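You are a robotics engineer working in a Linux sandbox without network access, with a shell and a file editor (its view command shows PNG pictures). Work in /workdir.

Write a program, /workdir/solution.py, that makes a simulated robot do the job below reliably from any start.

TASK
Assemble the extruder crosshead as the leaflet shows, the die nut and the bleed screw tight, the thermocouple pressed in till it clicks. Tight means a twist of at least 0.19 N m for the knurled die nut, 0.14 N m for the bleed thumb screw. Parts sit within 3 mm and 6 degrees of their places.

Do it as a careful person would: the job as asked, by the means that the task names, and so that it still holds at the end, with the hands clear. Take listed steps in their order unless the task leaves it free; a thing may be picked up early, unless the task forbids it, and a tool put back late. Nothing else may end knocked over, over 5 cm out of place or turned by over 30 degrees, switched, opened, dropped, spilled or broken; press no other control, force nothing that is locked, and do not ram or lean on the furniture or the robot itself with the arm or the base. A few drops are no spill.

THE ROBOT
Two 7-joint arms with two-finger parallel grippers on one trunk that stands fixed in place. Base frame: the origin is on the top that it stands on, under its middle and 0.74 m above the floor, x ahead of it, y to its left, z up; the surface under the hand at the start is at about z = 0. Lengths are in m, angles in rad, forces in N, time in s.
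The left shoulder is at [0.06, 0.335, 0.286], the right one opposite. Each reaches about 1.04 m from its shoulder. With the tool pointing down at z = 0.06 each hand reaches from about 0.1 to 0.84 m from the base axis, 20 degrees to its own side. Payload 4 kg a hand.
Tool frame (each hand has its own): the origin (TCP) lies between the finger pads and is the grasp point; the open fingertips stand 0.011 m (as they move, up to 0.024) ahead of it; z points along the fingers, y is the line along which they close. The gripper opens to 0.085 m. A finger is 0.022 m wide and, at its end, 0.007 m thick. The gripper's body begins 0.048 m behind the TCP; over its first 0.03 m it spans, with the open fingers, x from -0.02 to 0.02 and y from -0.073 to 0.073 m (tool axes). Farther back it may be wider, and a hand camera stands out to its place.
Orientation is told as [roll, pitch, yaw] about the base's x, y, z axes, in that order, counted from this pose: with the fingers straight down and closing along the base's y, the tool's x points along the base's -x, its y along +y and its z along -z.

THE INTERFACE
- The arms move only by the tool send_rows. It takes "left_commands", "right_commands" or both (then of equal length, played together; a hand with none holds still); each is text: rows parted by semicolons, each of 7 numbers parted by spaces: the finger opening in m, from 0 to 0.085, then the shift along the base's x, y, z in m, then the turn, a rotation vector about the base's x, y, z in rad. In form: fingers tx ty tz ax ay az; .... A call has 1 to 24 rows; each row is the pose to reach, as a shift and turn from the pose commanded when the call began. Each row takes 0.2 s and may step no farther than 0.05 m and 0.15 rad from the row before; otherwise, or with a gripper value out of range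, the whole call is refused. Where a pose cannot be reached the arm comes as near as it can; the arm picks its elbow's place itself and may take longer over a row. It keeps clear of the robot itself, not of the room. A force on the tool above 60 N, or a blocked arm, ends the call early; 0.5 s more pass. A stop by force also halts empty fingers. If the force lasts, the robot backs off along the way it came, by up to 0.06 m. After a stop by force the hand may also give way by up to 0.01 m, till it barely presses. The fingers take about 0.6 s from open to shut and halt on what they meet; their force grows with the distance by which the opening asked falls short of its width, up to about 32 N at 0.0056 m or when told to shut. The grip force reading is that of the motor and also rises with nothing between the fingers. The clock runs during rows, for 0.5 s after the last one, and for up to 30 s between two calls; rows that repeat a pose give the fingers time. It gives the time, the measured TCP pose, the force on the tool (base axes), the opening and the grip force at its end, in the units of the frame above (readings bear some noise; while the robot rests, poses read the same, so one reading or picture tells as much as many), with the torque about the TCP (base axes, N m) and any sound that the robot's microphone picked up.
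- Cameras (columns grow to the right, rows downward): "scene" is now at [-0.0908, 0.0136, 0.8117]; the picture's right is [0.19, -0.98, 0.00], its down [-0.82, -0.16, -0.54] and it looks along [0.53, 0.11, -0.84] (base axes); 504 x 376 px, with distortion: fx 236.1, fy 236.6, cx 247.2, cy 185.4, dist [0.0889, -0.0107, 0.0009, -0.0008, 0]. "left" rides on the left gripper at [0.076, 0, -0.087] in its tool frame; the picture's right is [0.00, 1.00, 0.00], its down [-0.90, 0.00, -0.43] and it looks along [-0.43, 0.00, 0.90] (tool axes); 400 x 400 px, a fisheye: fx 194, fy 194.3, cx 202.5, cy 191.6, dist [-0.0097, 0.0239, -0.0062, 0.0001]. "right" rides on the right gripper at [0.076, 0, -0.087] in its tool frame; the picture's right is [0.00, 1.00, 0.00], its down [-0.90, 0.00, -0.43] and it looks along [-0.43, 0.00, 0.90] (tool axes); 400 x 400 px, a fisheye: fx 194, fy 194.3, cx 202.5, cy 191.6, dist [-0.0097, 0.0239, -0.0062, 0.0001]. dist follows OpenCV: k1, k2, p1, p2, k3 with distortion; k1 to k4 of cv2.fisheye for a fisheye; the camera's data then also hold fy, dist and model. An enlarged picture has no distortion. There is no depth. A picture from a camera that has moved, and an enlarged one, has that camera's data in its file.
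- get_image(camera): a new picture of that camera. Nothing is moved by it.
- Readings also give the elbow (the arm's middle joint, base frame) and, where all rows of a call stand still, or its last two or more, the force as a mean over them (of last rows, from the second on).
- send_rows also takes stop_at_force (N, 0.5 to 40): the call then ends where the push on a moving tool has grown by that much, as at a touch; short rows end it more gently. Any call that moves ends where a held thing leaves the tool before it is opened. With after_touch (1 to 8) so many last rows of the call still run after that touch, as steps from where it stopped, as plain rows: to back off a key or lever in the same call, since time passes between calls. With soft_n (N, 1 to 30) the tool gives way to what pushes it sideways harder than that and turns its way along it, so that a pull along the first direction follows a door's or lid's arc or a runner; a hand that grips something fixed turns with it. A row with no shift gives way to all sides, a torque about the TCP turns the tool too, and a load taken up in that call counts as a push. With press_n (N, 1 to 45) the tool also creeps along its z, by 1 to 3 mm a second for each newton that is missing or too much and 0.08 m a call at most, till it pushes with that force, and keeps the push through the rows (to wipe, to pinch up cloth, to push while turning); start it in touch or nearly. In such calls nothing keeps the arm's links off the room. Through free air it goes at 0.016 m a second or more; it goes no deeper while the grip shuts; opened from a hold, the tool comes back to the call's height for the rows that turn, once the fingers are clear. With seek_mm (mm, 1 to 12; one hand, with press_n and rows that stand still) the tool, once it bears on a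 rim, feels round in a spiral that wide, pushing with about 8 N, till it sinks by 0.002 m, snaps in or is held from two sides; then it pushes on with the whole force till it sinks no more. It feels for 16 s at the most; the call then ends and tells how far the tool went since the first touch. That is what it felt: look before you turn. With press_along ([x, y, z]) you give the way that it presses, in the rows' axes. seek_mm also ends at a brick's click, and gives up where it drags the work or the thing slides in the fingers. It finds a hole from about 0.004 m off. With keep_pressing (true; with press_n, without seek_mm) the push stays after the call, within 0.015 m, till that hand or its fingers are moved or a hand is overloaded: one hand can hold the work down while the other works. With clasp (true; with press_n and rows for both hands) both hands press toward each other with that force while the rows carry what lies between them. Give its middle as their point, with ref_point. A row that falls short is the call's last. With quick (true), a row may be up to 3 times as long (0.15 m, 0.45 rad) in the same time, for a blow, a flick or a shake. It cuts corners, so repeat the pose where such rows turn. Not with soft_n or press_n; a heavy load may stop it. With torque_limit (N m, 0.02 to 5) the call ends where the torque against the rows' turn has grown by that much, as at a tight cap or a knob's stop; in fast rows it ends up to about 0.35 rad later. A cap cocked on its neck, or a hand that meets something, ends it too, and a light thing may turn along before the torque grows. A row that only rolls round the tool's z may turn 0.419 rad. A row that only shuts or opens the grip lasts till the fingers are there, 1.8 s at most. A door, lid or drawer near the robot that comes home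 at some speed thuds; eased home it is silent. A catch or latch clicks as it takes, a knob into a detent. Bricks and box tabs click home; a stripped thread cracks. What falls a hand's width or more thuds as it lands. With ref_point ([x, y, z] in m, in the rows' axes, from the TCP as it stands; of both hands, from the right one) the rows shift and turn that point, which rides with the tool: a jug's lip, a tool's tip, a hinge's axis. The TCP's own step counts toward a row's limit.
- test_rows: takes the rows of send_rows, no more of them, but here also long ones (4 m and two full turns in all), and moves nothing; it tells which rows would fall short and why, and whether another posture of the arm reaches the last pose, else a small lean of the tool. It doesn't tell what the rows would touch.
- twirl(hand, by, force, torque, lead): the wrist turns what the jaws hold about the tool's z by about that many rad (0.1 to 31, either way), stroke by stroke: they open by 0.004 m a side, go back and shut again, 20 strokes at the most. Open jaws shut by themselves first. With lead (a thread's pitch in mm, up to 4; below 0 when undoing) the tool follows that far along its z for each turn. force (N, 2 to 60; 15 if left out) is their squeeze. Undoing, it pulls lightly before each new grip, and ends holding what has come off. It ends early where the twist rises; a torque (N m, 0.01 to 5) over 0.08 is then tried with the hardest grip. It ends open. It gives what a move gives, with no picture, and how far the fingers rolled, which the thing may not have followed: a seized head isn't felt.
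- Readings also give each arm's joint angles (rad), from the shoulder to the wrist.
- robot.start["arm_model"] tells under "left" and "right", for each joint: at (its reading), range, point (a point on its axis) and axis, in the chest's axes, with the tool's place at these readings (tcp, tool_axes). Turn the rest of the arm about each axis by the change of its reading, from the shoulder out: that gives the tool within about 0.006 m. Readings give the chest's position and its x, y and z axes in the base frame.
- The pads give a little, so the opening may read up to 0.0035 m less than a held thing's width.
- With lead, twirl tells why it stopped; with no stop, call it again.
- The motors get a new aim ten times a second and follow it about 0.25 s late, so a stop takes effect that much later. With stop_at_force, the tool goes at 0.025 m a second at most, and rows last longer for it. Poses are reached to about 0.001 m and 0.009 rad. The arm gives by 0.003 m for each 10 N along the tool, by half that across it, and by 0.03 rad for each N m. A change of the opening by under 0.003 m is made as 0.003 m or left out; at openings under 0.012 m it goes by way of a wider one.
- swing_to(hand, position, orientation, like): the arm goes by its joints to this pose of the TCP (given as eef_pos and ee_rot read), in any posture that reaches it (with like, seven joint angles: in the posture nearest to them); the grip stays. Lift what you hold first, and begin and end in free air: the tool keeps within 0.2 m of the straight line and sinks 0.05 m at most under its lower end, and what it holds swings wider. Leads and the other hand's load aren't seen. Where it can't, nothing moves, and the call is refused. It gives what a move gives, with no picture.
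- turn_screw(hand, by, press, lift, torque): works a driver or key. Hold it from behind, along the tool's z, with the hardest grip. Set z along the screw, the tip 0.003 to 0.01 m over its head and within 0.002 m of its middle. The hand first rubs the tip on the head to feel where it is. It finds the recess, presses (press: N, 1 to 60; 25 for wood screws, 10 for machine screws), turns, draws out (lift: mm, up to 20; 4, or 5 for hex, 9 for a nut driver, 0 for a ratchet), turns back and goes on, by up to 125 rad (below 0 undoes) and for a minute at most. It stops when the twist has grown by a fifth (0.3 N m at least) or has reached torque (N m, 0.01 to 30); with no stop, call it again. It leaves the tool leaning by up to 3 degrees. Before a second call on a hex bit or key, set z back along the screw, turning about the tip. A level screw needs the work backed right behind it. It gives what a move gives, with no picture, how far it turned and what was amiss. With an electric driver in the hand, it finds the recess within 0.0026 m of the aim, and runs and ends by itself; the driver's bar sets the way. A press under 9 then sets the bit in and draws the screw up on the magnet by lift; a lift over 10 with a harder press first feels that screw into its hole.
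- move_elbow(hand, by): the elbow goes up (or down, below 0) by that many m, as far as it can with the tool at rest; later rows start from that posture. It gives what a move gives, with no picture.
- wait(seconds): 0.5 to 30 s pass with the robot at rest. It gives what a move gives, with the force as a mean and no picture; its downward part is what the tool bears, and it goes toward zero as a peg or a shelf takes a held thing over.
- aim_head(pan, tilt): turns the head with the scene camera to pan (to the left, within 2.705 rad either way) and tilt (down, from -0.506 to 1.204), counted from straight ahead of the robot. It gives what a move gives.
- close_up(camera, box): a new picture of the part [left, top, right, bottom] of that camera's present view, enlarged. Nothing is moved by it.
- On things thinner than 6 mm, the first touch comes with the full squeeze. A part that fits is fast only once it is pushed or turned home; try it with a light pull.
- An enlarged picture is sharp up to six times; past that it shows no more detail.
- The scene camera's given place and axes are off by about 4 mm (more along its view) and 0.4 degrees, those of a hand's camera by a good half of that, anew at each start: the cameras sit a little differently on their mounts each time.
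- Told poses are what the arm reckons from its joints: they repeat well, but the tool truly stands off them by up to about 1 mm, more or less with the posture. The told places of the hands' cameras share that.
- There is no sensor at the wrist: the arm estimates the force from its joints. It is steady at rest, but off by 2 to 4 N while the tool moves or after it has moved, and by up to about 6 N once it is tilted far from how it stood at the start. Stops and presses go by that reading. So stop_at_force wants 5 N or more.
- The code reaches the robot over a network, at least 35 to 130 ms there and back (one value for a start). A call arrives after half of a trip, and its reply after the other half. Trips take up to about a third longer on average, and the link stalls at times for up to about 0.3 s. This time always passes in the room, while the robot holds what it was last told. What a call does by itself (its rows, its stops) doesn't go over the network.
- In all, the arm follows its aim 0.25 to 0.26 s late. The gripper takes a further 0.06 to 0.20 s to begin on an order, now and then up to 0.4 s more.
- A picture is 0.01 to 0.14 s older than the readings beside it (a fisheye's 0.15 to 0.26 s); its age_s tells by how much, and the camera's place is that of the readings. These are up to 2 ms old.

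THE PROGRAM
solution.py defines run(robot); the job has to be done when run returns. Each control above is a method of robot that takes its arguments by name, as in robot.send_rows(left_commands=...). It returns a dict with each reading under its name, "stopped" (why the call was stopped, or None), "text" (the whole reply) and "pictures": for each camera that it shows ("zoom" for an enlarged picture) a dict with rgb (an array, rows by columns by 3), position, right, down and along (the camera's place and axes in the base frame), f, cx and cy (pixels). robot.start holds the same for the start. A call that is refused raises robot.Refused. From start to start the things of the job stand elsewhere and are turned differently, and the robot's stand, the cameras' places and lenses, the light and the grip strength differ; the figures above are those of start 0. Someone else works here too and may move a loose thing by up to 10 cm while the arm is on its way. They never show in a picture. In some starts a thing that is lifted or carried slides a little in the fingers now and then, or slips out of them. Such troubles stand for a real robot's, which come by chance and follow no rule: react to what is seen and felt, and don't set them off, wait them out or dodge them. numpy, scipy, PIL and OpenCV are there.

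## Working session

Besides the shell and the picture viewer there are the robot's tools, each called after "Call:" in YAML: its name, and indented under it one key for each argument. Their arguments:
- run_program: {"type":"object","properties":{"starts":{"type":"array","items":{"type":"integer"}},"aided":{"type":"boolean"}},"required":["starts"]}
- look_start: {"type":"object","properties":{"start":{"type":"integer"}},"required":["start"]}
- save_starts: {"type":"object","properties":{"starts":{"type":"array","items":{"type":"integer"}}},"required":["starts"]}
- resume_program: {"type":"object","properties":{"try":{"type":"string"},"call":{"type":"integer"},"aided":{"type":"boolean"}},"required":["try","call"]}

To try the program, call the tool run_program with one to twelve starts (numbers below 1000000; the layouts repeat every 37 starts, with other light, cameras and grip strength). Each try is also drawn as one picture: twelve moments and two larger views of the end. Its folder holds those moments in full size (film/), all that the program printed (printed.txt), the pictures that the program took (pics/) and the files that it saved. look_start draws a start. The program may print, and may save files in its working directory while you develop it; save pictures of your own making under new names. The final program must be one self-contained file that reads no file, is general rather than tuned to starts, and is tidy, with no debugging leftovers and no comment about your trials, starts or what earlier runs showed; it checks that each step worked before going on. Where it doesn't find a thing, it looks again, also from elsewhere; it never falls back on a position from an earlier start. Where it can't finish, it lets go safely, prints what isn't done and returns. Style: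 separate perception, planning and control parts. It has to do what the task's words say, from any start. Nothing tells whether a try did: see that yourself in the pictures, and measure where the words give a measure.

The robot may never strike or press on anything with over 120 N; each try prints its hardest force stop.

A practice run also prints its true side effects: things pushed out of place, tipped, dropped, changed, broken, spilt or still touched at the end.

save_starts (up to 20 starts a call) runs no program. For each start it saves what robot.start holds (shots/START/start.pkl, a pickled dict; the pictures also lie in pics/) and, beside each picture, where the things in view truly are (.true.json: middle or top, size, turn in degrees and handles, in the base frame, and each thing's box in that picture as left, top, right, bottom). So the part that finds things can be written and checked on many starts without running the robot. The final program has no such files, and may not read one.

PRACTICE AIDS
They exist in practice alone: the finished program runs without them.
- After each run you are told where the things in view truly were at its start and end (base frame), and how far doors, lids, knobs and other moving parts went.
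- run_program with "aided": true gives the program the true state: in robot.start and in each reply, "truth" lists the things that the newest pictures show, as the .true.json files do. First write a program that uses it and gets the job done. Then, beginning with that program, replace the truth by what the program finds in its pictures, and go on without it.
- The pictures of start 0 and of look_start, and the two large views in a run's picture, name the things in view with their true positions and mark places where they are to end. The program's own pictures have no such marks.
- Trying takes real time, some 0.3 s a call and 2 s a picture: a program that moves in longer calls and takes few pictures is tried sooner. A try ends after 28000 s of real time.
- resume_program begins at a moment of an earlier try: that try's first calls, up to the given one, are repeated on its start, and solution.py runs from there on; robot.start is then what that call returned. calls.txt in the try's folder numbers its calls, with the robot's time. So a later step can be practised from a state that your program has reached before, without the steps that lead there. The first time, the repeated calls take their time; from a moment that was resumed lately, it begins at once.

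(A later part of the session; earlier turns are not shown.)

```bash
cd /workdir; cat src/p1_shapes.py | sed -n 1,219p; cat dev/dv.py; ls runs
```

```text
# ======================================================================================
# Models: solids
# ======================================================================================

MATERIALS = ("steel", "gunmetal", "black", "hole", "ceramic", "brass", "red", "yellow", "copper",
             "blue", "cream", "paper", "wall")


class Block:
    """A box, given by its x, y and z ranges in mm."""

    def __init__(self, x, y, z, material="black", pose=np.eye(4)):
        ranges = np.array([x, y, z], float) * MM
        self.pose = pose @ frame(ranges.mean(1))
        self.half = np.abs(ranges[:, 1] - ranges[:, 0]) / 2
        self.radius = np.linalg.norm(self.half)
        self.material = MATERIALS.index(material)

    def distance(self, points):
        x, y, z = (np.abs(points) - self.half).T
        outside = np.sqrt(np.maximum(x, 0) ** 2 + np.maximum(y, 0) ** 2 + np.maximum(z, 0) ** 2)
        return outside + np.minimum(np.maximum(np.maximum(x, y), z), 0)

    def hit(self, origins, rays):
        """Range, normal and material where each ray first meets the solid (range inf if it misses)."""
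        step = 1 / np.where(np.abs(rays) < 1e-12, 1e-12, rays)
        enter = -origins * step - self.half * np.abs(step)
        near, far = enter.max(1), (enter + 2 * self.half * np.abs(step)).min(1)
        normals = -np.sign(rays) * (enter == near[:, None])
        ranges = np.where((near <= far) & (far > 0), np.maximum(near, 0), np.inf)
        return ranges, normals, np.full(len(rays), self.material)

    def edges(self, eye, spacing):
        """Points on the edges and the edges' directions there."""
        points, directions = [], []
        for along in range(3):
            count = int(2 * self.half[along] / spacing)
            run = (np.arange(count) + 0.5) * 2 / max(count, 1) - 1
            for corner in ((-1, -1), (-1, 1), (1, -1), (1, 1)):
                points.append(np.roll(np.c_[run, np.tile(corner, (count, 1))], along, 1) * self.half)
                directions.append(np.tile(np.eye(3)[along], (count, 1)))
        return np.vstack(points), np.vstack(directions)

    def skin(self, spacing):
        """Points spread over the surface."""
        steps = [np.linspace(-1, 1, int(np.ceil(2 * h / spacing)) + 1) for h in self.half]
        grid = np.stack(np.meshgrid(*steps), -1).reshape(-1, 3)
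        return grid[np.abs(grid).max(1) == 1] * self.half


class Lathed:
    """A solid of revolution about z. Its outline is a list of (r, z) in mm, running outward along
    the underside, up and back in; a material's name in the list holds for the faces after it."""

    def __init__(self, outline, pose=np.eye(4)):
        corners, materials, material = [], [], "black"
        for item in outline:
            if isinstance(item, str):
                material = item
            else:
                corners.append(item)
                materials.append(MATERIALS.index(material))
        corners = np.array(corners, float) * MM
        middle = (corners[:, 1].min() + corners[:, 1].max()) / 2
        self.pose = pose @ frame((0, 0, middle))
        self.corners = corners - (0, middle)
        self.materials = np.array(materials[1:])
        self.runs = np.diff(self.corners, axis=0)
        self.normals = unit(self.runs)[:, ::-1] * (1, -1)
        self.offsets = (self.normals * self.corners[:-1]).sum(1)
        self.radius, self.half = np.linalg.norm(self.corners, axis=1).max(), self.corners.max(0)[[0, 0, 1]]

    def distance(self, points):
        r, z = np.hypot(points[:, 0], points[:, 1]), points[:, 2]
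        (r0, z0), (dr, dz) = self.corners[:-1].T[..., None], self.runs.T[..., None]
        share = np.clip(((r - r0) * dr + (z - z0) * dz) / (dr * dr + dz * dz), 0, 1)
        gap = np.sqrt(((r - r0 - share * dr) ** 2 + (z - z0 - share * dz) ** 2).min(0))
        crossed = ((z0 > z) != (z0 + dz > z)) & (r < r0 + (z - z0) * dr / np.where(dz == 0, 1, dz))
        return np.where(crossed.sum(0) % 2, -gap, gap)

    def hit(self, origins, rays):
        (a, b), (r0, z0), (dr, dz) = self.normals.T, self.corners[:-1].T, self.runs.T
        (ox, oy, oz), (dx, dy, dh) = origins.T[..., None], rays.T[..., None]
        height = self.offsets - b * oz
        qa = a * a * (dx * dx + dy * dy) - (b * dh) ** 2
        qb = a * a * (ox * dx + oy * dy) + b * dh * height
        qc = a * a * (ox * ox + oy * oy) - height ** 2
        root = np.sqrt(np.maximum(qb * qb - qa * qc, 0))
        t = (np.stack([root, -root]) - qb) / np.where(np.abs(qa) < 1e-12, 1e-12, qa)
        r, z = np.hypot(ox + t * dx, oy + t * dy), oz + t * dh
        share = ((r - r0) * dr + (z - z0) * dz) / (dr * dr + dz * dz)
        on_face = (t > 0) & (share >= 0) & (share <= 1) & (np.abs(a * r + b * z - self.offsets) < 1e-6)
        t = np.where(on_face, t, np.inf).min(0)
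        face, ranges = t.argmin(1), t.min(1)
        outward = unit((origins + np.minimum(ranges, 10)[:, None] * rays)[:, :2])
        return ranges, np.c_[outward * a[face, None], b[face]], self.materials[face]

    def edges(self, eye, spacing):
        """Points on the rims and on the outline as seen from the eye, and their directions."""
        points, directions = [], []
        for r, z in np.unique(self.corners[self.corners[:, 0] > 0], axis=0):
            angles = np.linspace(0, 2 * np.pi, max(12, int(2 * np.pi * r / spacing)), endpoint=False)
            points.append(np.c_[r * np.cos(angles), r * np.sin(angles), np.full(len(angles), z)])
            directions.append(np.c_[-np.sin(angles), np.cos(angles), 0 * angles])
        aside, bearing = np.hypot(eye[0], eye[1]), np.arctan2(eye[1], eye[0])
        for start, run, (a, b), offset in zip(self.corners, self.runs, self.normals, self.offsets):
            count = int(np.linalg.norm(run) / spacing)
            if count and a * aside > abs(offset - b * eye[2]):
                r, z = (start + (np.arange(count)[:, None] + 0.5) / count * run).T
                for angle in bearing + np.arccos((offset - b * eye[2]) / (a * aside)) * np.array([-1, 1]):
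                    side = np.array([np.cos(angle), np.sin(angle), 0])
                    points.append(r[:, None] * side + z[:, None] * EZ)
                    directions.append(np.tile(unit(run[0] * side + run[1] * EZ), (count, 1)))
        return np.vstack(points), np.vstack(directions)

    def skin(self, spacing):
        rings = [start + share * run for start, run in zip(self.corners, self.runs)
                 for share in np.linspace(0, 1, int(np.ceil(np.linalg.norm(run) / spacing)), endpoint=False)]
        return np.array([(r * np.cos(angle), r * np.sin(angle), z) for r, z in rings
                         for angle in np.linspace(0, 2 * np.pi, max(6, int(7 * r / spacing)), endpoint=False)])


def rod(radius, bottom, top, material="black", at=(0, 0, 0), axes=np.eye(3)):
    """A plain cylinder, in mm."""
    outline = [material, (0, bottom), (radius, bottom), (radius, top), (0, top)]
    return Lathed(outline, frame(np.array(at) * MM, axes))


def spot(radius, at, material="hole", axes=np.eye(3)):
    """A round mark on a face, such as the mouth of a hole, in mm."""
    return Lathed([material, (radius, 0.02), (0, 0.02)], frame(np.array(at) * MM, axes))


class Shape:
    """A rigid union of solids. Nothing can be made out against one that is printed all over."""

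    def __init__(self, *solids, printed=False):
        self.solids, self.printed = solids, printed
        middles = np.array([solid.pose[:3, 3] for solid in solids])
        self.middle = (middles.min(0) + middles.max(0)) / 2
        self.radius = max(np.linalg.norm(m - self.middle) + solid.radius for m, solid in zip(middles, solids))

    def hit(self, origins, rays):
        origins = np.broadcast_to(origins, rays.shape)
        ranges, normals, materials = np.full(len(rays), np.inf), np.zeros_like(rays), np.full(len(rays), -1)
        for solid in self.solids:
            toward = solid.pose[:3, 3] - origins
            near = np.flatnonzero(dot(toward, toward) - dot(toward, rays) ** 2 < solid.radius ** 2)
            if len(near):
                t, normal, material = solid.hit(local(solid.pose, origins[near]), rays[near] @ solid.pose[:3, :3])
                first = t < ranges[near]
                near = near[first]
                ranges[near], materials[near] = t[first], material[first]
                normals[near] = normal[first] @ solid.pose[:3, :3].T
        return ranges, normals, materials

    def edges(self, eye, spacing):
        found = [(solid.pose, *solid.edges(local(solid.pose, eye), spacing)) for solid in self.solids]
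        return (np.vstack([placed(pose, points) for pose, points, _ in found]),
                np.vstack([directions @ pose[:3, :3].T for pose, _, directions in found]))

    @lru_cache(maxsize=None)
    def skin(self, spacing):
        return np.vstack([placed(solid.pose, solid.skin(spacing)) for solid in self.solids])


@dataclass(eq=False)
class Body:
    """A shape somewhere in the base frame."""
    shape: Shape
    pose: np.ndarray
    floor = 0.0     # the height of the surface on or in which it stands

    @property
    def middle(self):
        return placed(self.pose, self.shape.middle)

    def moved(self, pose):
        return replace(self, pose=pose)

    def skin(self, spacing):
        return placed(self.pose, self.shape.skin(spacing))

    def hit(self, eye, rays):
        """Range, normal and material where each ray from the eye meets the body."""
        ranges, normals, materials = self.shape.hit(local(self.pose, eye), rays @ self.pose[:3, :3])
        return ranges, normals @ self.pose[:3, :3].T, materials

    def hides(self, points, eye):
        """Whether the body stands between each point and the eye."""
        points, eye = local(self.pose, points), local(self.pose, eye)
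        rays = unit(eye - points)
        return self.shape.hit(points + 0.4 * MM * rays, rays)[0] < np.linalg.norm(eye - points, axis=1) - 0.02


class Obstacles:
    """Bodies, each grown by a margin, set up for asking how far many points are from all of them."""

    def __init__(self, bodies, margins=0.0):
        self.solids = [(solid, body.pose @ solid.pose, margin)
                       for body, margin in zip(bodies, np.broadcast_to(margins, len(bodies)))
                       for solid in body.shape.solids if solid.half.min() > 0.1 * MM]
        self.middles = np.array([pose[:3, 3] for _, pose, _ in self.solids])
        self.halves = np.array([np.abs(pose[:3, :3]) @ solid.half + margin for solid, pose, margin in self.solids])

    def distance(self, points, within):
        """Signed distances, capped at `within`."""
        flat = points.reshape(-1, 3)
        columns, gaps = np.ascontiguousarray(flat.T), np.full(len(flat), float(within))
        lows, highs = self.middles - self.halves - within, self.middles + self.halves + within
        around = (lows < columns.max(1, initial=-np.inf)) & (highs > columns.min(1, initial=np.inf))
        for k in np.flatnonzero(around.all(1)):
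            near = np.flatnonzero((columns[2] < highs[k, 2]) & (columns[1] > lows[k, 1]) & (columns[1] < highs[k, 1])
                                  & (columns[2] > lows[k, 2]) & (columns[0] > lows[k, 0]) & (columns[0] < highs[k, 0]))
            if len(near):
                solid, pose, margin = self.solids[k]
                gaps[near] = np.minimum(gaps[near], solid.distance(local(pose, flat[near])) - margin)
        return gaps.reshape(points.shape[:-1])
import sys,os,re,glob,json,pickle,time; sys.path.insert(0,'/workdir/dev')
for _f in sorted(glob.glob('/workdir/src/p*.py')): exec(compile(open(_f).read(),_f,'exec'))
from mont import mont
np.set_printoptions(precision=4,suppress=True,linewidth=170)
def rundir(run): 
    g=glob.glob(f'/workdir/runs/{run}')+sorted(glob.glob(f'/workdir/runs/{run}*')); return g[0]
def load(run,n):
    f=glob.glob(f'{rundir(run)}/pics/{n:03d}_*.png' if not isinstance(n,str) else f'{rundir(run)}/pics/{n}.png')[0]
    p=json.load(open(f[:-4]+'.json')); p={k:(np.array(v) if isinstance(v,list) else v) for k,v in p.items()}
    p['rgb']=np.ascontiguousarray(cv2.imread(f)[...,::-1]); return p
def zooms(run): return sorted(int(f.split('/')[-1].split('_')[0]) for f in glob.glob(f'{rundir(run)}/pics/*zoom.png'))
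def shot(s):
    S=pickle.load(open(f'/workdir/shots/{s}/start.pkl','rb')); T={}
    for c in ['scene','left','right']:
        for t in json.load(open(f'/workdir/shots/{s}/pics/000_{c}.true.json'))['things']: T[(t['name'],tuple(t['centre']))]=t
    return S,list(T.values())
def overlay(view,bodies,screens=(),scale=1,gamma=0.7,crop=None):
    im=(255*(view.rgb[...,::-1]/255.)**gamma).astype(np.uint8); im=cv2.resize(im,None,fx=scale,fy=scale,interpolation=cv2.INTER_CUBIC); allp=[]
    for b in bodies:
        o=Outline(view,b,screens,0); off,w=o.matches()
        for p,f,k in zip(o.pixels,off,w):
            q=(p+0.5)*scale-0.5; allp.append(q); cv2.circle(im,(int(q[0]*16),int(q[1]*16)),12,(0,255,0) if abs(f)<1.3 and k>0.2 else (0,0,255),-1,cv2.LINE_AA,4)
    if crop and allp:
        a=np.array(allp); lo=np.maximum(a.min(0)-15,0).astype(int); hi=(a.max(0)+15).astype(int); im=im[lo[1]:hi[1],lo[0]:hi[0]]; k=crop/max(im.shape[:2]); im=cv2.resize(im,None,fx=k,fy=k,interpolation=cv2.INTER_AREA)
    return im
def rectify(v,o,u,w,ur,vr,s=8,grid=5,gamma=0.7):
    U,V=np.meshgrid(np.arange(ur[0]*s,ur[1]*s)/s,np.arange(vr[1]*s,vr[0]*s,-1)/s)
    X=np.array(o)+(U[...,None]*np.array(u)+V[...,None]*np.array(w))/1000
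    im=cv2.remap(np.ascontiguousarray(v.rgb[...,::-1]),v.project(X).astype(np.float32),None,cv2.INTER_CUBIC)
    im=(255*(im/255.)**gamma).astype(np.uint8); ov=im.copy()
    if grid:
      for a in range(-(-ur[0]//grid)*grid,ur[1],grid):
        x=int((a-ur[0])*s); cv2.line(ov,(x,0),(x,9999),(255,255,0),1)
        if a%(2*grid)==0: [cv2.putText(i,str(a),(x-6,im.shape[0]-4),0,0.4,(0,0,255),1) for i in (im,ov)]
      for a in range(-(-vr[0]//grid)*grid,vr[1],grid):
        y=int((vr[1]-a)*s); cv2.line(ov,(0,y),(9999,y),(255,255,0),1)
        if a%(2*grid)==0: [cv2.putText(i,str(a),(2,y+4),0,0.4,(0,0,255),1) for i in (im,ov)]
    return cv2.addWeighted(im,0.75,ov,0.25,0)
def dimfit(make,par,free,items,reaches,pose_spread,cams=0):
    """dev: fit model dimensions. items: list of (view, camkey, posekey); pose_spread: {posekey:(pose,spread6)}"""
    pk=list(pose_spread); ck=sorted({c for _,c,_ in items if c is not None}); par=dict(par)
    poses={k:v[0] for k,v in pose_spread.items()}; mounts={c:np.eye(4) for c in ck}; mounts[None]=np.eye(4)
    acc=np.zeros(6*len(pk)+6*len(ck)+len(free))
    sp=np.r_[np.concatenate([pose_spread[k][1] for k in pk]),np.tile([.002]*3+[.004]*3,len(ck)),[2.0]*len(free)]
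    for reach in reaches:
        sh=make(par); lines=[]
        for v,c,k in items: v.pose=v.told@mounts[c]; lines.append(Outline(v,Body(sh,poses[k]),getattr(v,'screens',()),reach))
        off,w=map(np.concatenate,zip(*(l.matches() for l in lines))); scale=np.concatenate([np.full(len(l.points),max(.5,l.reach/4)) for l in lines])
        J=np.zeros((len(off),len(sp))); i0=0
        alt=[make({**par,f:par[f]+0.02}) for f in free]
        for l,(v,c,k) in zip(lines,items):
            s=slice(i0,i0+len(l.points)); i0=s.stop
            if not len(l.points): continue
            def d(pts,P,C): return ((v.project(placed(P,pts),C)-l.pixels)*l.normals).sum(1)
            for j in range(6):
                e=np.zeros(6); a=6*pk.index(k)+j; e[j]=sp[a]*.01; J[s,a]=d(l.points,nudged(poses[k],e),v.pose)/.01
                if c is not None: a=6*len(pk)+6*ck.index(c)+j; e[j]=sp[a]*.01; J[s,a]=d(l.points,poses[k],nudged(v.pose,e))/.01
            from scipy.spatial import cKDTree
            eye=local(poses[k],v.eye); spc=max(4*l.grain,.8*MM)
            for j,a in enumerate(alt):
                p,t=a.edges(eye,spc); i=cKDTree(p).query(l.points)[1]; dd=p[i]-l.points; dd-=t[i]*(dd*t[i]).sum(1)[:,None]
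                dd[np.linalg.norm(dd,axis=1)>5e-5]=0
                J[s,len(sp)-len(free)+j]=d(l.points+dd,poses[k],v.pose)/.01
        ch=np.zeros(len(sp))
        for _ in range(8):
            r=off-J@ch; tr=0.1*w/(scale**2+r**2)/(1+(r/(3*scale))**2); H=J.T*tr@J+np.eye(len(sp)); ch=np.linalg.solve(H,J.T*tr@off-acc/sp)
        ch*=sp; acc+=ch
        for i,k in enumerate(pk): poses[k]=nudged(poses[k],ch[6*i:6*i+6])
        for i,c in enumerate(ck): mounts[c]=nudged(mounts[c],ch[6*len(pk)+6*i:][:6])
        for i,f in enumerate(free): par[f]+=ch[len(sp)-len(free)+i]
    sd=np.sqrt(np.diag(np.linalg.inv(H)))*sp
    print('rms px',np.sqrt(np.median(r[w>.5]**2)),' '.join('%s=%.2f(%.2f)'%(f,par[f],sd[len(sp)-len(free)+i]) for i,f in enumerate(free)))
    for v,c,k in items: v.pose=v.told@mounts[c]
    return par,poses,mounts
KEY=dict(zip(['heater','slide','thermo','screw','flow','tip','cup','extrusion','ring','nut'],KINDS))
def truepart(t):
    for k,kind in KEY.items():
        if k in t['name']:
            R=turn(EZ,np.radians(t['yaw']))@turn(EY,np.radians(t['tilt'])); c=np.array(t['centre'],float)
            P=frame(c-R[:,2]*kind.height/2,R)
            if t['foot_top_z'][0]<0.002: P[2,3]-=placed(P,kind.shape.skin(.002))[:,2].min()
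            return Part(kind.shape,P,kind)
def trueleaf(T):
    L=[t for t in T if t['name']=='leaflet'][0]; return Body(LEAFLET,frame([*L['centre'][:2],0],turn(EZ,np.radians(L['yaw']))))
003_start5
004_start5
005_start5
006_start5
007_start5
008_start42
008_start5
008_start79
009_start5
010_start0
010_start1
010_start2
011_start3
011_start4
011_start6
011_start7
012_start3
012_start4
012_start6
012_start7
013_start12
013_start13
013_start14
013_start18
013_start21
013_start29
013_start3
013_start4
```

```bash
cd /workdir; cat src/p2_view.py; cat dev/fake.py
```

```text
# ======================================================================================
# Perception: pictures and edge fitting
# ======================================================================================

def tint(rgb):
    """Brightness, redness and blueness, as logarithms, so that a change of light only shifts them."""
    r, g, b = np.moveaxis(np.log(rgb + 10), -1, 0)
    return np.stack([(r + g + b) / 3, r - g, b - g], -1)


class View:
    """One picture, with its camera's lens and place (`mount` corrects the told place) and the
    robot's bodies as they stood."""

    def __init__(self, picture, mount=np.eye(4), robot=()):
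        self.rgb, self.robot = np.asarray(picture["rgb"]), robot
        self.told = frame(picture["position"], np.c_[picture["right"], picture["down"], picture["along"]])
        self.told[:3, :3] = Rotation.from_matrix(self.told[:3, :3]).as_matrix()
        self.focal = np.array([picture["f"], picture.get("fy", picture["f"])])
        self.centre = np.array([picture["cx"], picture["cy"]])
        self.model, self.dist = picture.get("model"), picture.get("dist")
        self.size = np.array(self.rgb.shape[1::-1])
        self.smooth = cv2.GaussianBlur(self.rgb.astype(np.float32), (0, 0), 0.8)
        self.pose = self.told @ mount

    @cached_property
    def mat(self):
        """The tint of the green bench mat in this picture, which stands for its light."""
        tints = tint(self.smooth[::4, ::4]).reshape(-1, 3)
        green = tints[(tints[:, 1] < -0.04) & (tints[:, 2] < -0.06) & (tints[:, 1:].sum(1) < -0.17)]
        return np.median(green, axis=0) if len(green) > 100 else np.array([4.6, -0.15, -0.19])

    @property
    def eye(self):
        return self.pose[:3, 3]

    def project(self, points, pose=None):
        """Pixels of base-frame points; those outside the lens's field land far off the picture."""
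        seen = local(self.pose if pose is None else pose, points)
        aside = np.maximum(np.hypot(seen[..., 0], seen[..., 1]), 1e-12)
        angle = np.arctan2(aside, seen[..., 2])
        if self.model == "fisheye":
            out = angle * np.polyval([*self.dist[::-1], 1], angle ** 2)
        else:
            out = np.tan(np.minimum(angle, 1.3))
            if self.model == "radial":
                out = out * (1 + self.dist[0] * out ** 2 + self.dist[1] * out ** 4)
        out = np.where(angle < (1.08 if self.model else 1.3), out, 10)
        return seen[..., :2] * (out / aside)[..., None] * self.focal + self.centre

    def shows(self, pixels, border=2):
        return ((pixels >= border) & (pixels <= self.size - 1 - border)).all(-1)

    def pixel_size(self, point):
        return np.linalg.norm(point - self.eye) / self.focal[0]

    def rays(self, step):
        """A grid of sight lines over an enlarged picture, so many pixels apart."""
        pixels = np.stack(np.meshgrid(*(np.arange(2, size - 2, step) for size in self.size)), -1)
        return unit(np.dstack([(pixels - self.centre) / self.focal, np.ones(pixels.shape[:2])]) @ self.pose[:3, :3].T)


def sample(image, pixels):
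    """Values of an image at a two-dimensional array of pixel places."""
    return cv2.remap(image, pixels.astype(np.float32), None, cv2.INTER_LINEAR, borderMode=cv2.BORDER_REPLICATE)


class Outline:
    """The edges of a body that one view can see, and the picture's contrast across them."""

    def __init__(self, view, body, screens, reach):
        grain = view.pixel_size(body.pose[:3, 3])
        points, directions = body.shape.edges(local(body.pose, view.eye), max(4 * grain, 0.8 * MM))
        self.reach = max(2.5, reach / grain)
        world = placed(body.pose, points)
        keep = np.flatnonzero(view.shows(view.project(world), 4))
        for screen in (body, *view.robot, *screens):
            keep = keep[~screen.hides(world[keep], view.eye)]
        self.view, self.body, self.points, self.grain = view, body, points[keep], grain
        self.pixels = view.project(world[keep])
        along = unit(view.project(placed(body.pose, self.points + 1e-4 * directions[keep])) - self.pixels)
        self.normals = along[:, ::-1] * (1, -1)
        self.steps = np.arange(-np.ceil(self.reach) - 2, np.ceil(self.reach) + 2.1, 0.5)
        self.contrast = np.zeros((len(keep), len(self.steps)))
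        if len(keep):
            across = self.pixels[:, None] + self.steps[:, None] * self.normals[:, None]
            colours = np.sqrt(sum(sample(view.smooth, across + k * along[:, None]) for k in (-1.5, 0, 1.5)) / 3 + 8)
            self.contrast[:, 1:-1] = np.linalg.norm(colours[:, 2:] - colours[:, :-2], axis=2)

    def matches(self):
        """For each point, the offset in pixels to the likeliest edge, and a weight for it."""
        before, here, after = self.contrast[:, :-2], self.contrast[:, 1:-1], self.contrast[:, 2:]
        steps, rows = self.steps[1:-1], np.arange(len(here))
        peak = (here >= before) & (here > after) & (np.abs(steps) <= self.reach)
        strength = peak * here ** 2 / (here ** 2 + 0.35 ** 2)
        best = (strength * np.exp(-(steps / self.reach) ** 2)).argmax(1)
        a, b, c = before[rows, best], here[rows, best], after[rows, best]
        return steps[best] + 0.25 * (c - a) / np.maximum(2 * b - a - c, 1e-6), strength[rows, best]

    def agreement(self, poses, blur):
        """For each of many nearby poses of the body, how well its edges lie on those of the picture."""
        if not len(self.points):
            return np.zeros(len(poses))
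        colours = np.sqrt(self.view.smooth + 8)
        gx, gy = (cv2.Sobel(colours, cv2.CV_32F, dx, 1 - dx) / 8 for dx in (1, 0))
        slopes = np.dstack([dot(gx, gx), 2 * dot(gx, gy), dot(gy, gy)])
        slopes = cv2.GaussianBlur(slopes / (slopes[..., :1] + slopes[..., 2:] + 0.3 ** 2), (0, 0), blur / self.grain)
        few = slice(None, None, len(self.points) // 300 + 1)
        nx, ny = self.normals[few].T
        found = sample(slopes, self.view.project(placed(poses, self.points[few])))
        return dot(found, np.c_[nx * nx, nx * ny, ny * ny]).mean(1)

    def found(self):
        """Whether each point lies on an edge of the picture."""
        offsets, weights = self.matches()
        return (np.abs(offsets) < max(1.3, 0.3 * MM / self.grain)) & (weights > 0.2)


def fit_edges(arrange, spread, screens=(), reaches=(2, 1.5, 1, 0.5, 0.3), start=0.0):
    """Least-squares fit of models to the edges in pictures, within `reaches` (mm) that narrow.

    `arrange(x)` gives a list of (view, camera pose, body) for the unknowns x, which are expected
    within `spread` of zero. Returns x and the share of the edges that were found."""
    spread = np.asarray(spread, float)
    x = np.zeros(len(spread)) + start

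    def outlines(reach):
        for view, pose, _ in arrange(x):
            view.pose = pose
        return [Outline(view, body, screens, reach) for view, _, body in arrange(x)]

    def across(lines, x):
        return np.concatenate([((view.project(placed(body.pose, line.points), pose) - line.pixels)
                                * line.normals).sum(1) for line, (view, pose, body) in zip(lines, arrange(x))])

    for reach in reaches:
        lines = outlines(reach * MM)
        offsets, weights = map(np.concatenate, zip(*(line.matches() for line in lines)))
        scale = np.concatenate([np.full(len(line.points), max(0.5, line.reach / 4)) for line in lines])
        slopes = np.stack([across(lines, x + 0.01 * step) for step in np.diag(spread)], 1) / 0.01
        change = np.zeros(len(x))
        for _ in range(6):
            trust = 0.1 * weights / (scale ** 2 + (offsets - slopes @ change) ** 2) / (
                1 + ((offsets - slopes @ change) / (3 * scale)) ** 2)
            weighed = slopes.T * trust
            change = np.linalg.solve(weighed @ slopes + np.eye(len(x)), weighed @ offsets - x / spread)
        x = x + change * spread
    found = np.concatenate([line.found() for line in outlines(0)])
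    return x, found.sum() / max(len(found), 12)


def fit_body(view, body, screens, spread, reaches=(2, 1.5, 1, 0.5, 0.3), about=None):
    """A body moved onto its edges in one view, and the share of them that was found. The spread is
    that of its shift along and turn about the axes of `about`: by default upright at its middle."""
    about = frame(body.middle) if about is None else about

    def arrange(x):
        return [(view, view.pose, body.moved(nudged(about, x) @ inverse(about) @ body.pose))]

    x, support = fit_edges(arrange, spread, screens, reaches)
    return arrange(x)[0][2], support
"""kinematic stand-in for smoke tests: start pictures of a shot, crude renderings"""
from train import *
class Refused(Exception): pass
class Fake:
    Refused=Refused
    def __init__(s,n):
        s.start,T=shot(n); S=s.start; s.arms={h:Arm(S['arm_model'][h],np.array(S['chest position'])) for h in HANDS}
        s.q={h:np.array(S[h+'_joint angles']) for h in HANDS}; s.w={h:.085 for h in HANDS}; s.t=0; s.held=None
        X=pickle.load(open('/workdir/dev/bench0.pkl','rb'))[n][0]
        s.bodies=[Body(CROSSHEAD,X),Body(RACK,X@RACK_PLACE),trueleaf(T),Body(WALL,X)]+[truepart(t) for t in T if t['name']!='leaflet']
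    def reply(s,**k):
        r={**dict(time_s=s.t,stopped=None,text='',pictures={}),**k}
        if s.held: s.held[1].pose=s.arms[s.held[0]].tool_pose(s.q[s.held[0]])@s.held[2]
        for h in HANDS:
            P=s.arms[h].tool_pose(s.q[h]); r.update({h+'_eef_pos':P[:3,3],h+'_ee_rot':Rotation.from_matrix(P[:3,:3]@FINGERS_DOWN).as_euler('xyz'),h+'_width':s.w[h],h+'_wrist_force':[0,0,0],h+'_joint angles':s.q[h]})
        return r
    def swing_to(s,hand,like,**k): s.t+=.7+3.2*np.abs(like-s.q[hand]).max(); s.q[hand]=np.array(like); return s.reply()
    def send_rows(s,left_commands=None,right_commands=None,**k):
        h='left' if left_commands else 'right'; rows=np.array([r.split() for r in (left_commands or right_commands).split(';')],float); P=s.arms[h].tool_pose(s.q[h])
        if k.get('stop_at_force') and s.held and rows[-1,3]<-.005 and (rows[-1]!=rows[-2]).any(): rows[-1,3]+=.006-(.008*(s.held[1].kind in (SCREW,NUT))*-1 if 0 else 0)
        for r in rows: s.q[h]=s.arms[h].follow(s.q[h],frame(P[:3,3]+r[1:4],Rotation.from_rotvec(r[4:]).as_matrix()@P[:3,:3]))[0][0]
        P=s.arms[h].tool_pose(s.q[h])
        if r[0]>0: s.w[h]=r[0]; s.held=None if s.held and s.held[0]==h else s.held
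        elif not s.held and s.w[h]>0 and not k:
            s.w[h]=0
            for b in s.bodies[4:]:
                L=local(P,b.skin(.001)); m=(abs(L[:,0])<.011)&(L[:,2]<.022)&(L[:,2]>-.015)&(abs(L[:,1])<.04)
                if m.any(): s.w[h]=np.ptp(L[m,1]); s.held=(h,b,inverse(P)@b.pose)
        s.t+=.5+.2*len(rows); return s.reply(text='heard: snap' if k.get('press_n',0)>15 else '')
    def twirl(s,**k): s.w[k['hand']]=.07; return s.reply(stopped='the twist',**{'fingers rolled':0.})
    def wait(s,seconds): return s.reply()
    def aim_head(s,pan,tilt): return s.reply()
    def get_image(s,camera): r=s.reply(); r['pictures']={camera:s.start['pictures'][camera]}; return r
    def close_up(s,camera,box):
        p=s.start['pictures'][camera]; v=View(p); P=v.told if camera=='scene' else s.arms[camera].tool_pose(s.q[camera])@HAND_CAMERA; z=v.size[0]/(box[2]-box[0])
        pic=dict(rgb=p['rgb'],position=P[:3,3],right=P[:3,0],down=P[:3,1],along=P[:3,2],f=p['f']*z,cx=(p['cx']-box[0])*z,cy=(p['cy']-box[1])*z); v=View(pic)
        px=np.stack(np.meshgrid(*map(np.arange,v.size)),-1); rays=unit(np.dstack([(px-v.centre)/v.focal,np.ones(px.shape[:2])])@P[:3,:3].T)
        D=np.full(px.shape[:2],9.); t=np.zeros(px.shape[:2]+(3,))
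        for b in s.bodies:
            d,L=looks_of(b,v.eye,rays)
            for l in np.unique(L[L>=0]): t[(L==l)&(d<D)]=TINTS[MATERIALS[l//2]][l%2][:3]
            D=np.minimum(D,d)
        t+=(4.7,-.15,-.19); g=t[...,0]-(t[...,1]+t[...,2])/3
        pic['rgb']=np.uint8(np.clip(np.exp(np.dstack([g+t[...,1],g,g+t[...,2]]))-10,0,255)); r=s.reply(); r['pictures']={'zoom':pic}; return r
REPLAY=1; log=print
exec(open('/workdir/dev/logx.py').read())
if __name__=='__main__':
    os.chdir('/tmp'); run(Fake(int(sys.argv[1])))
```

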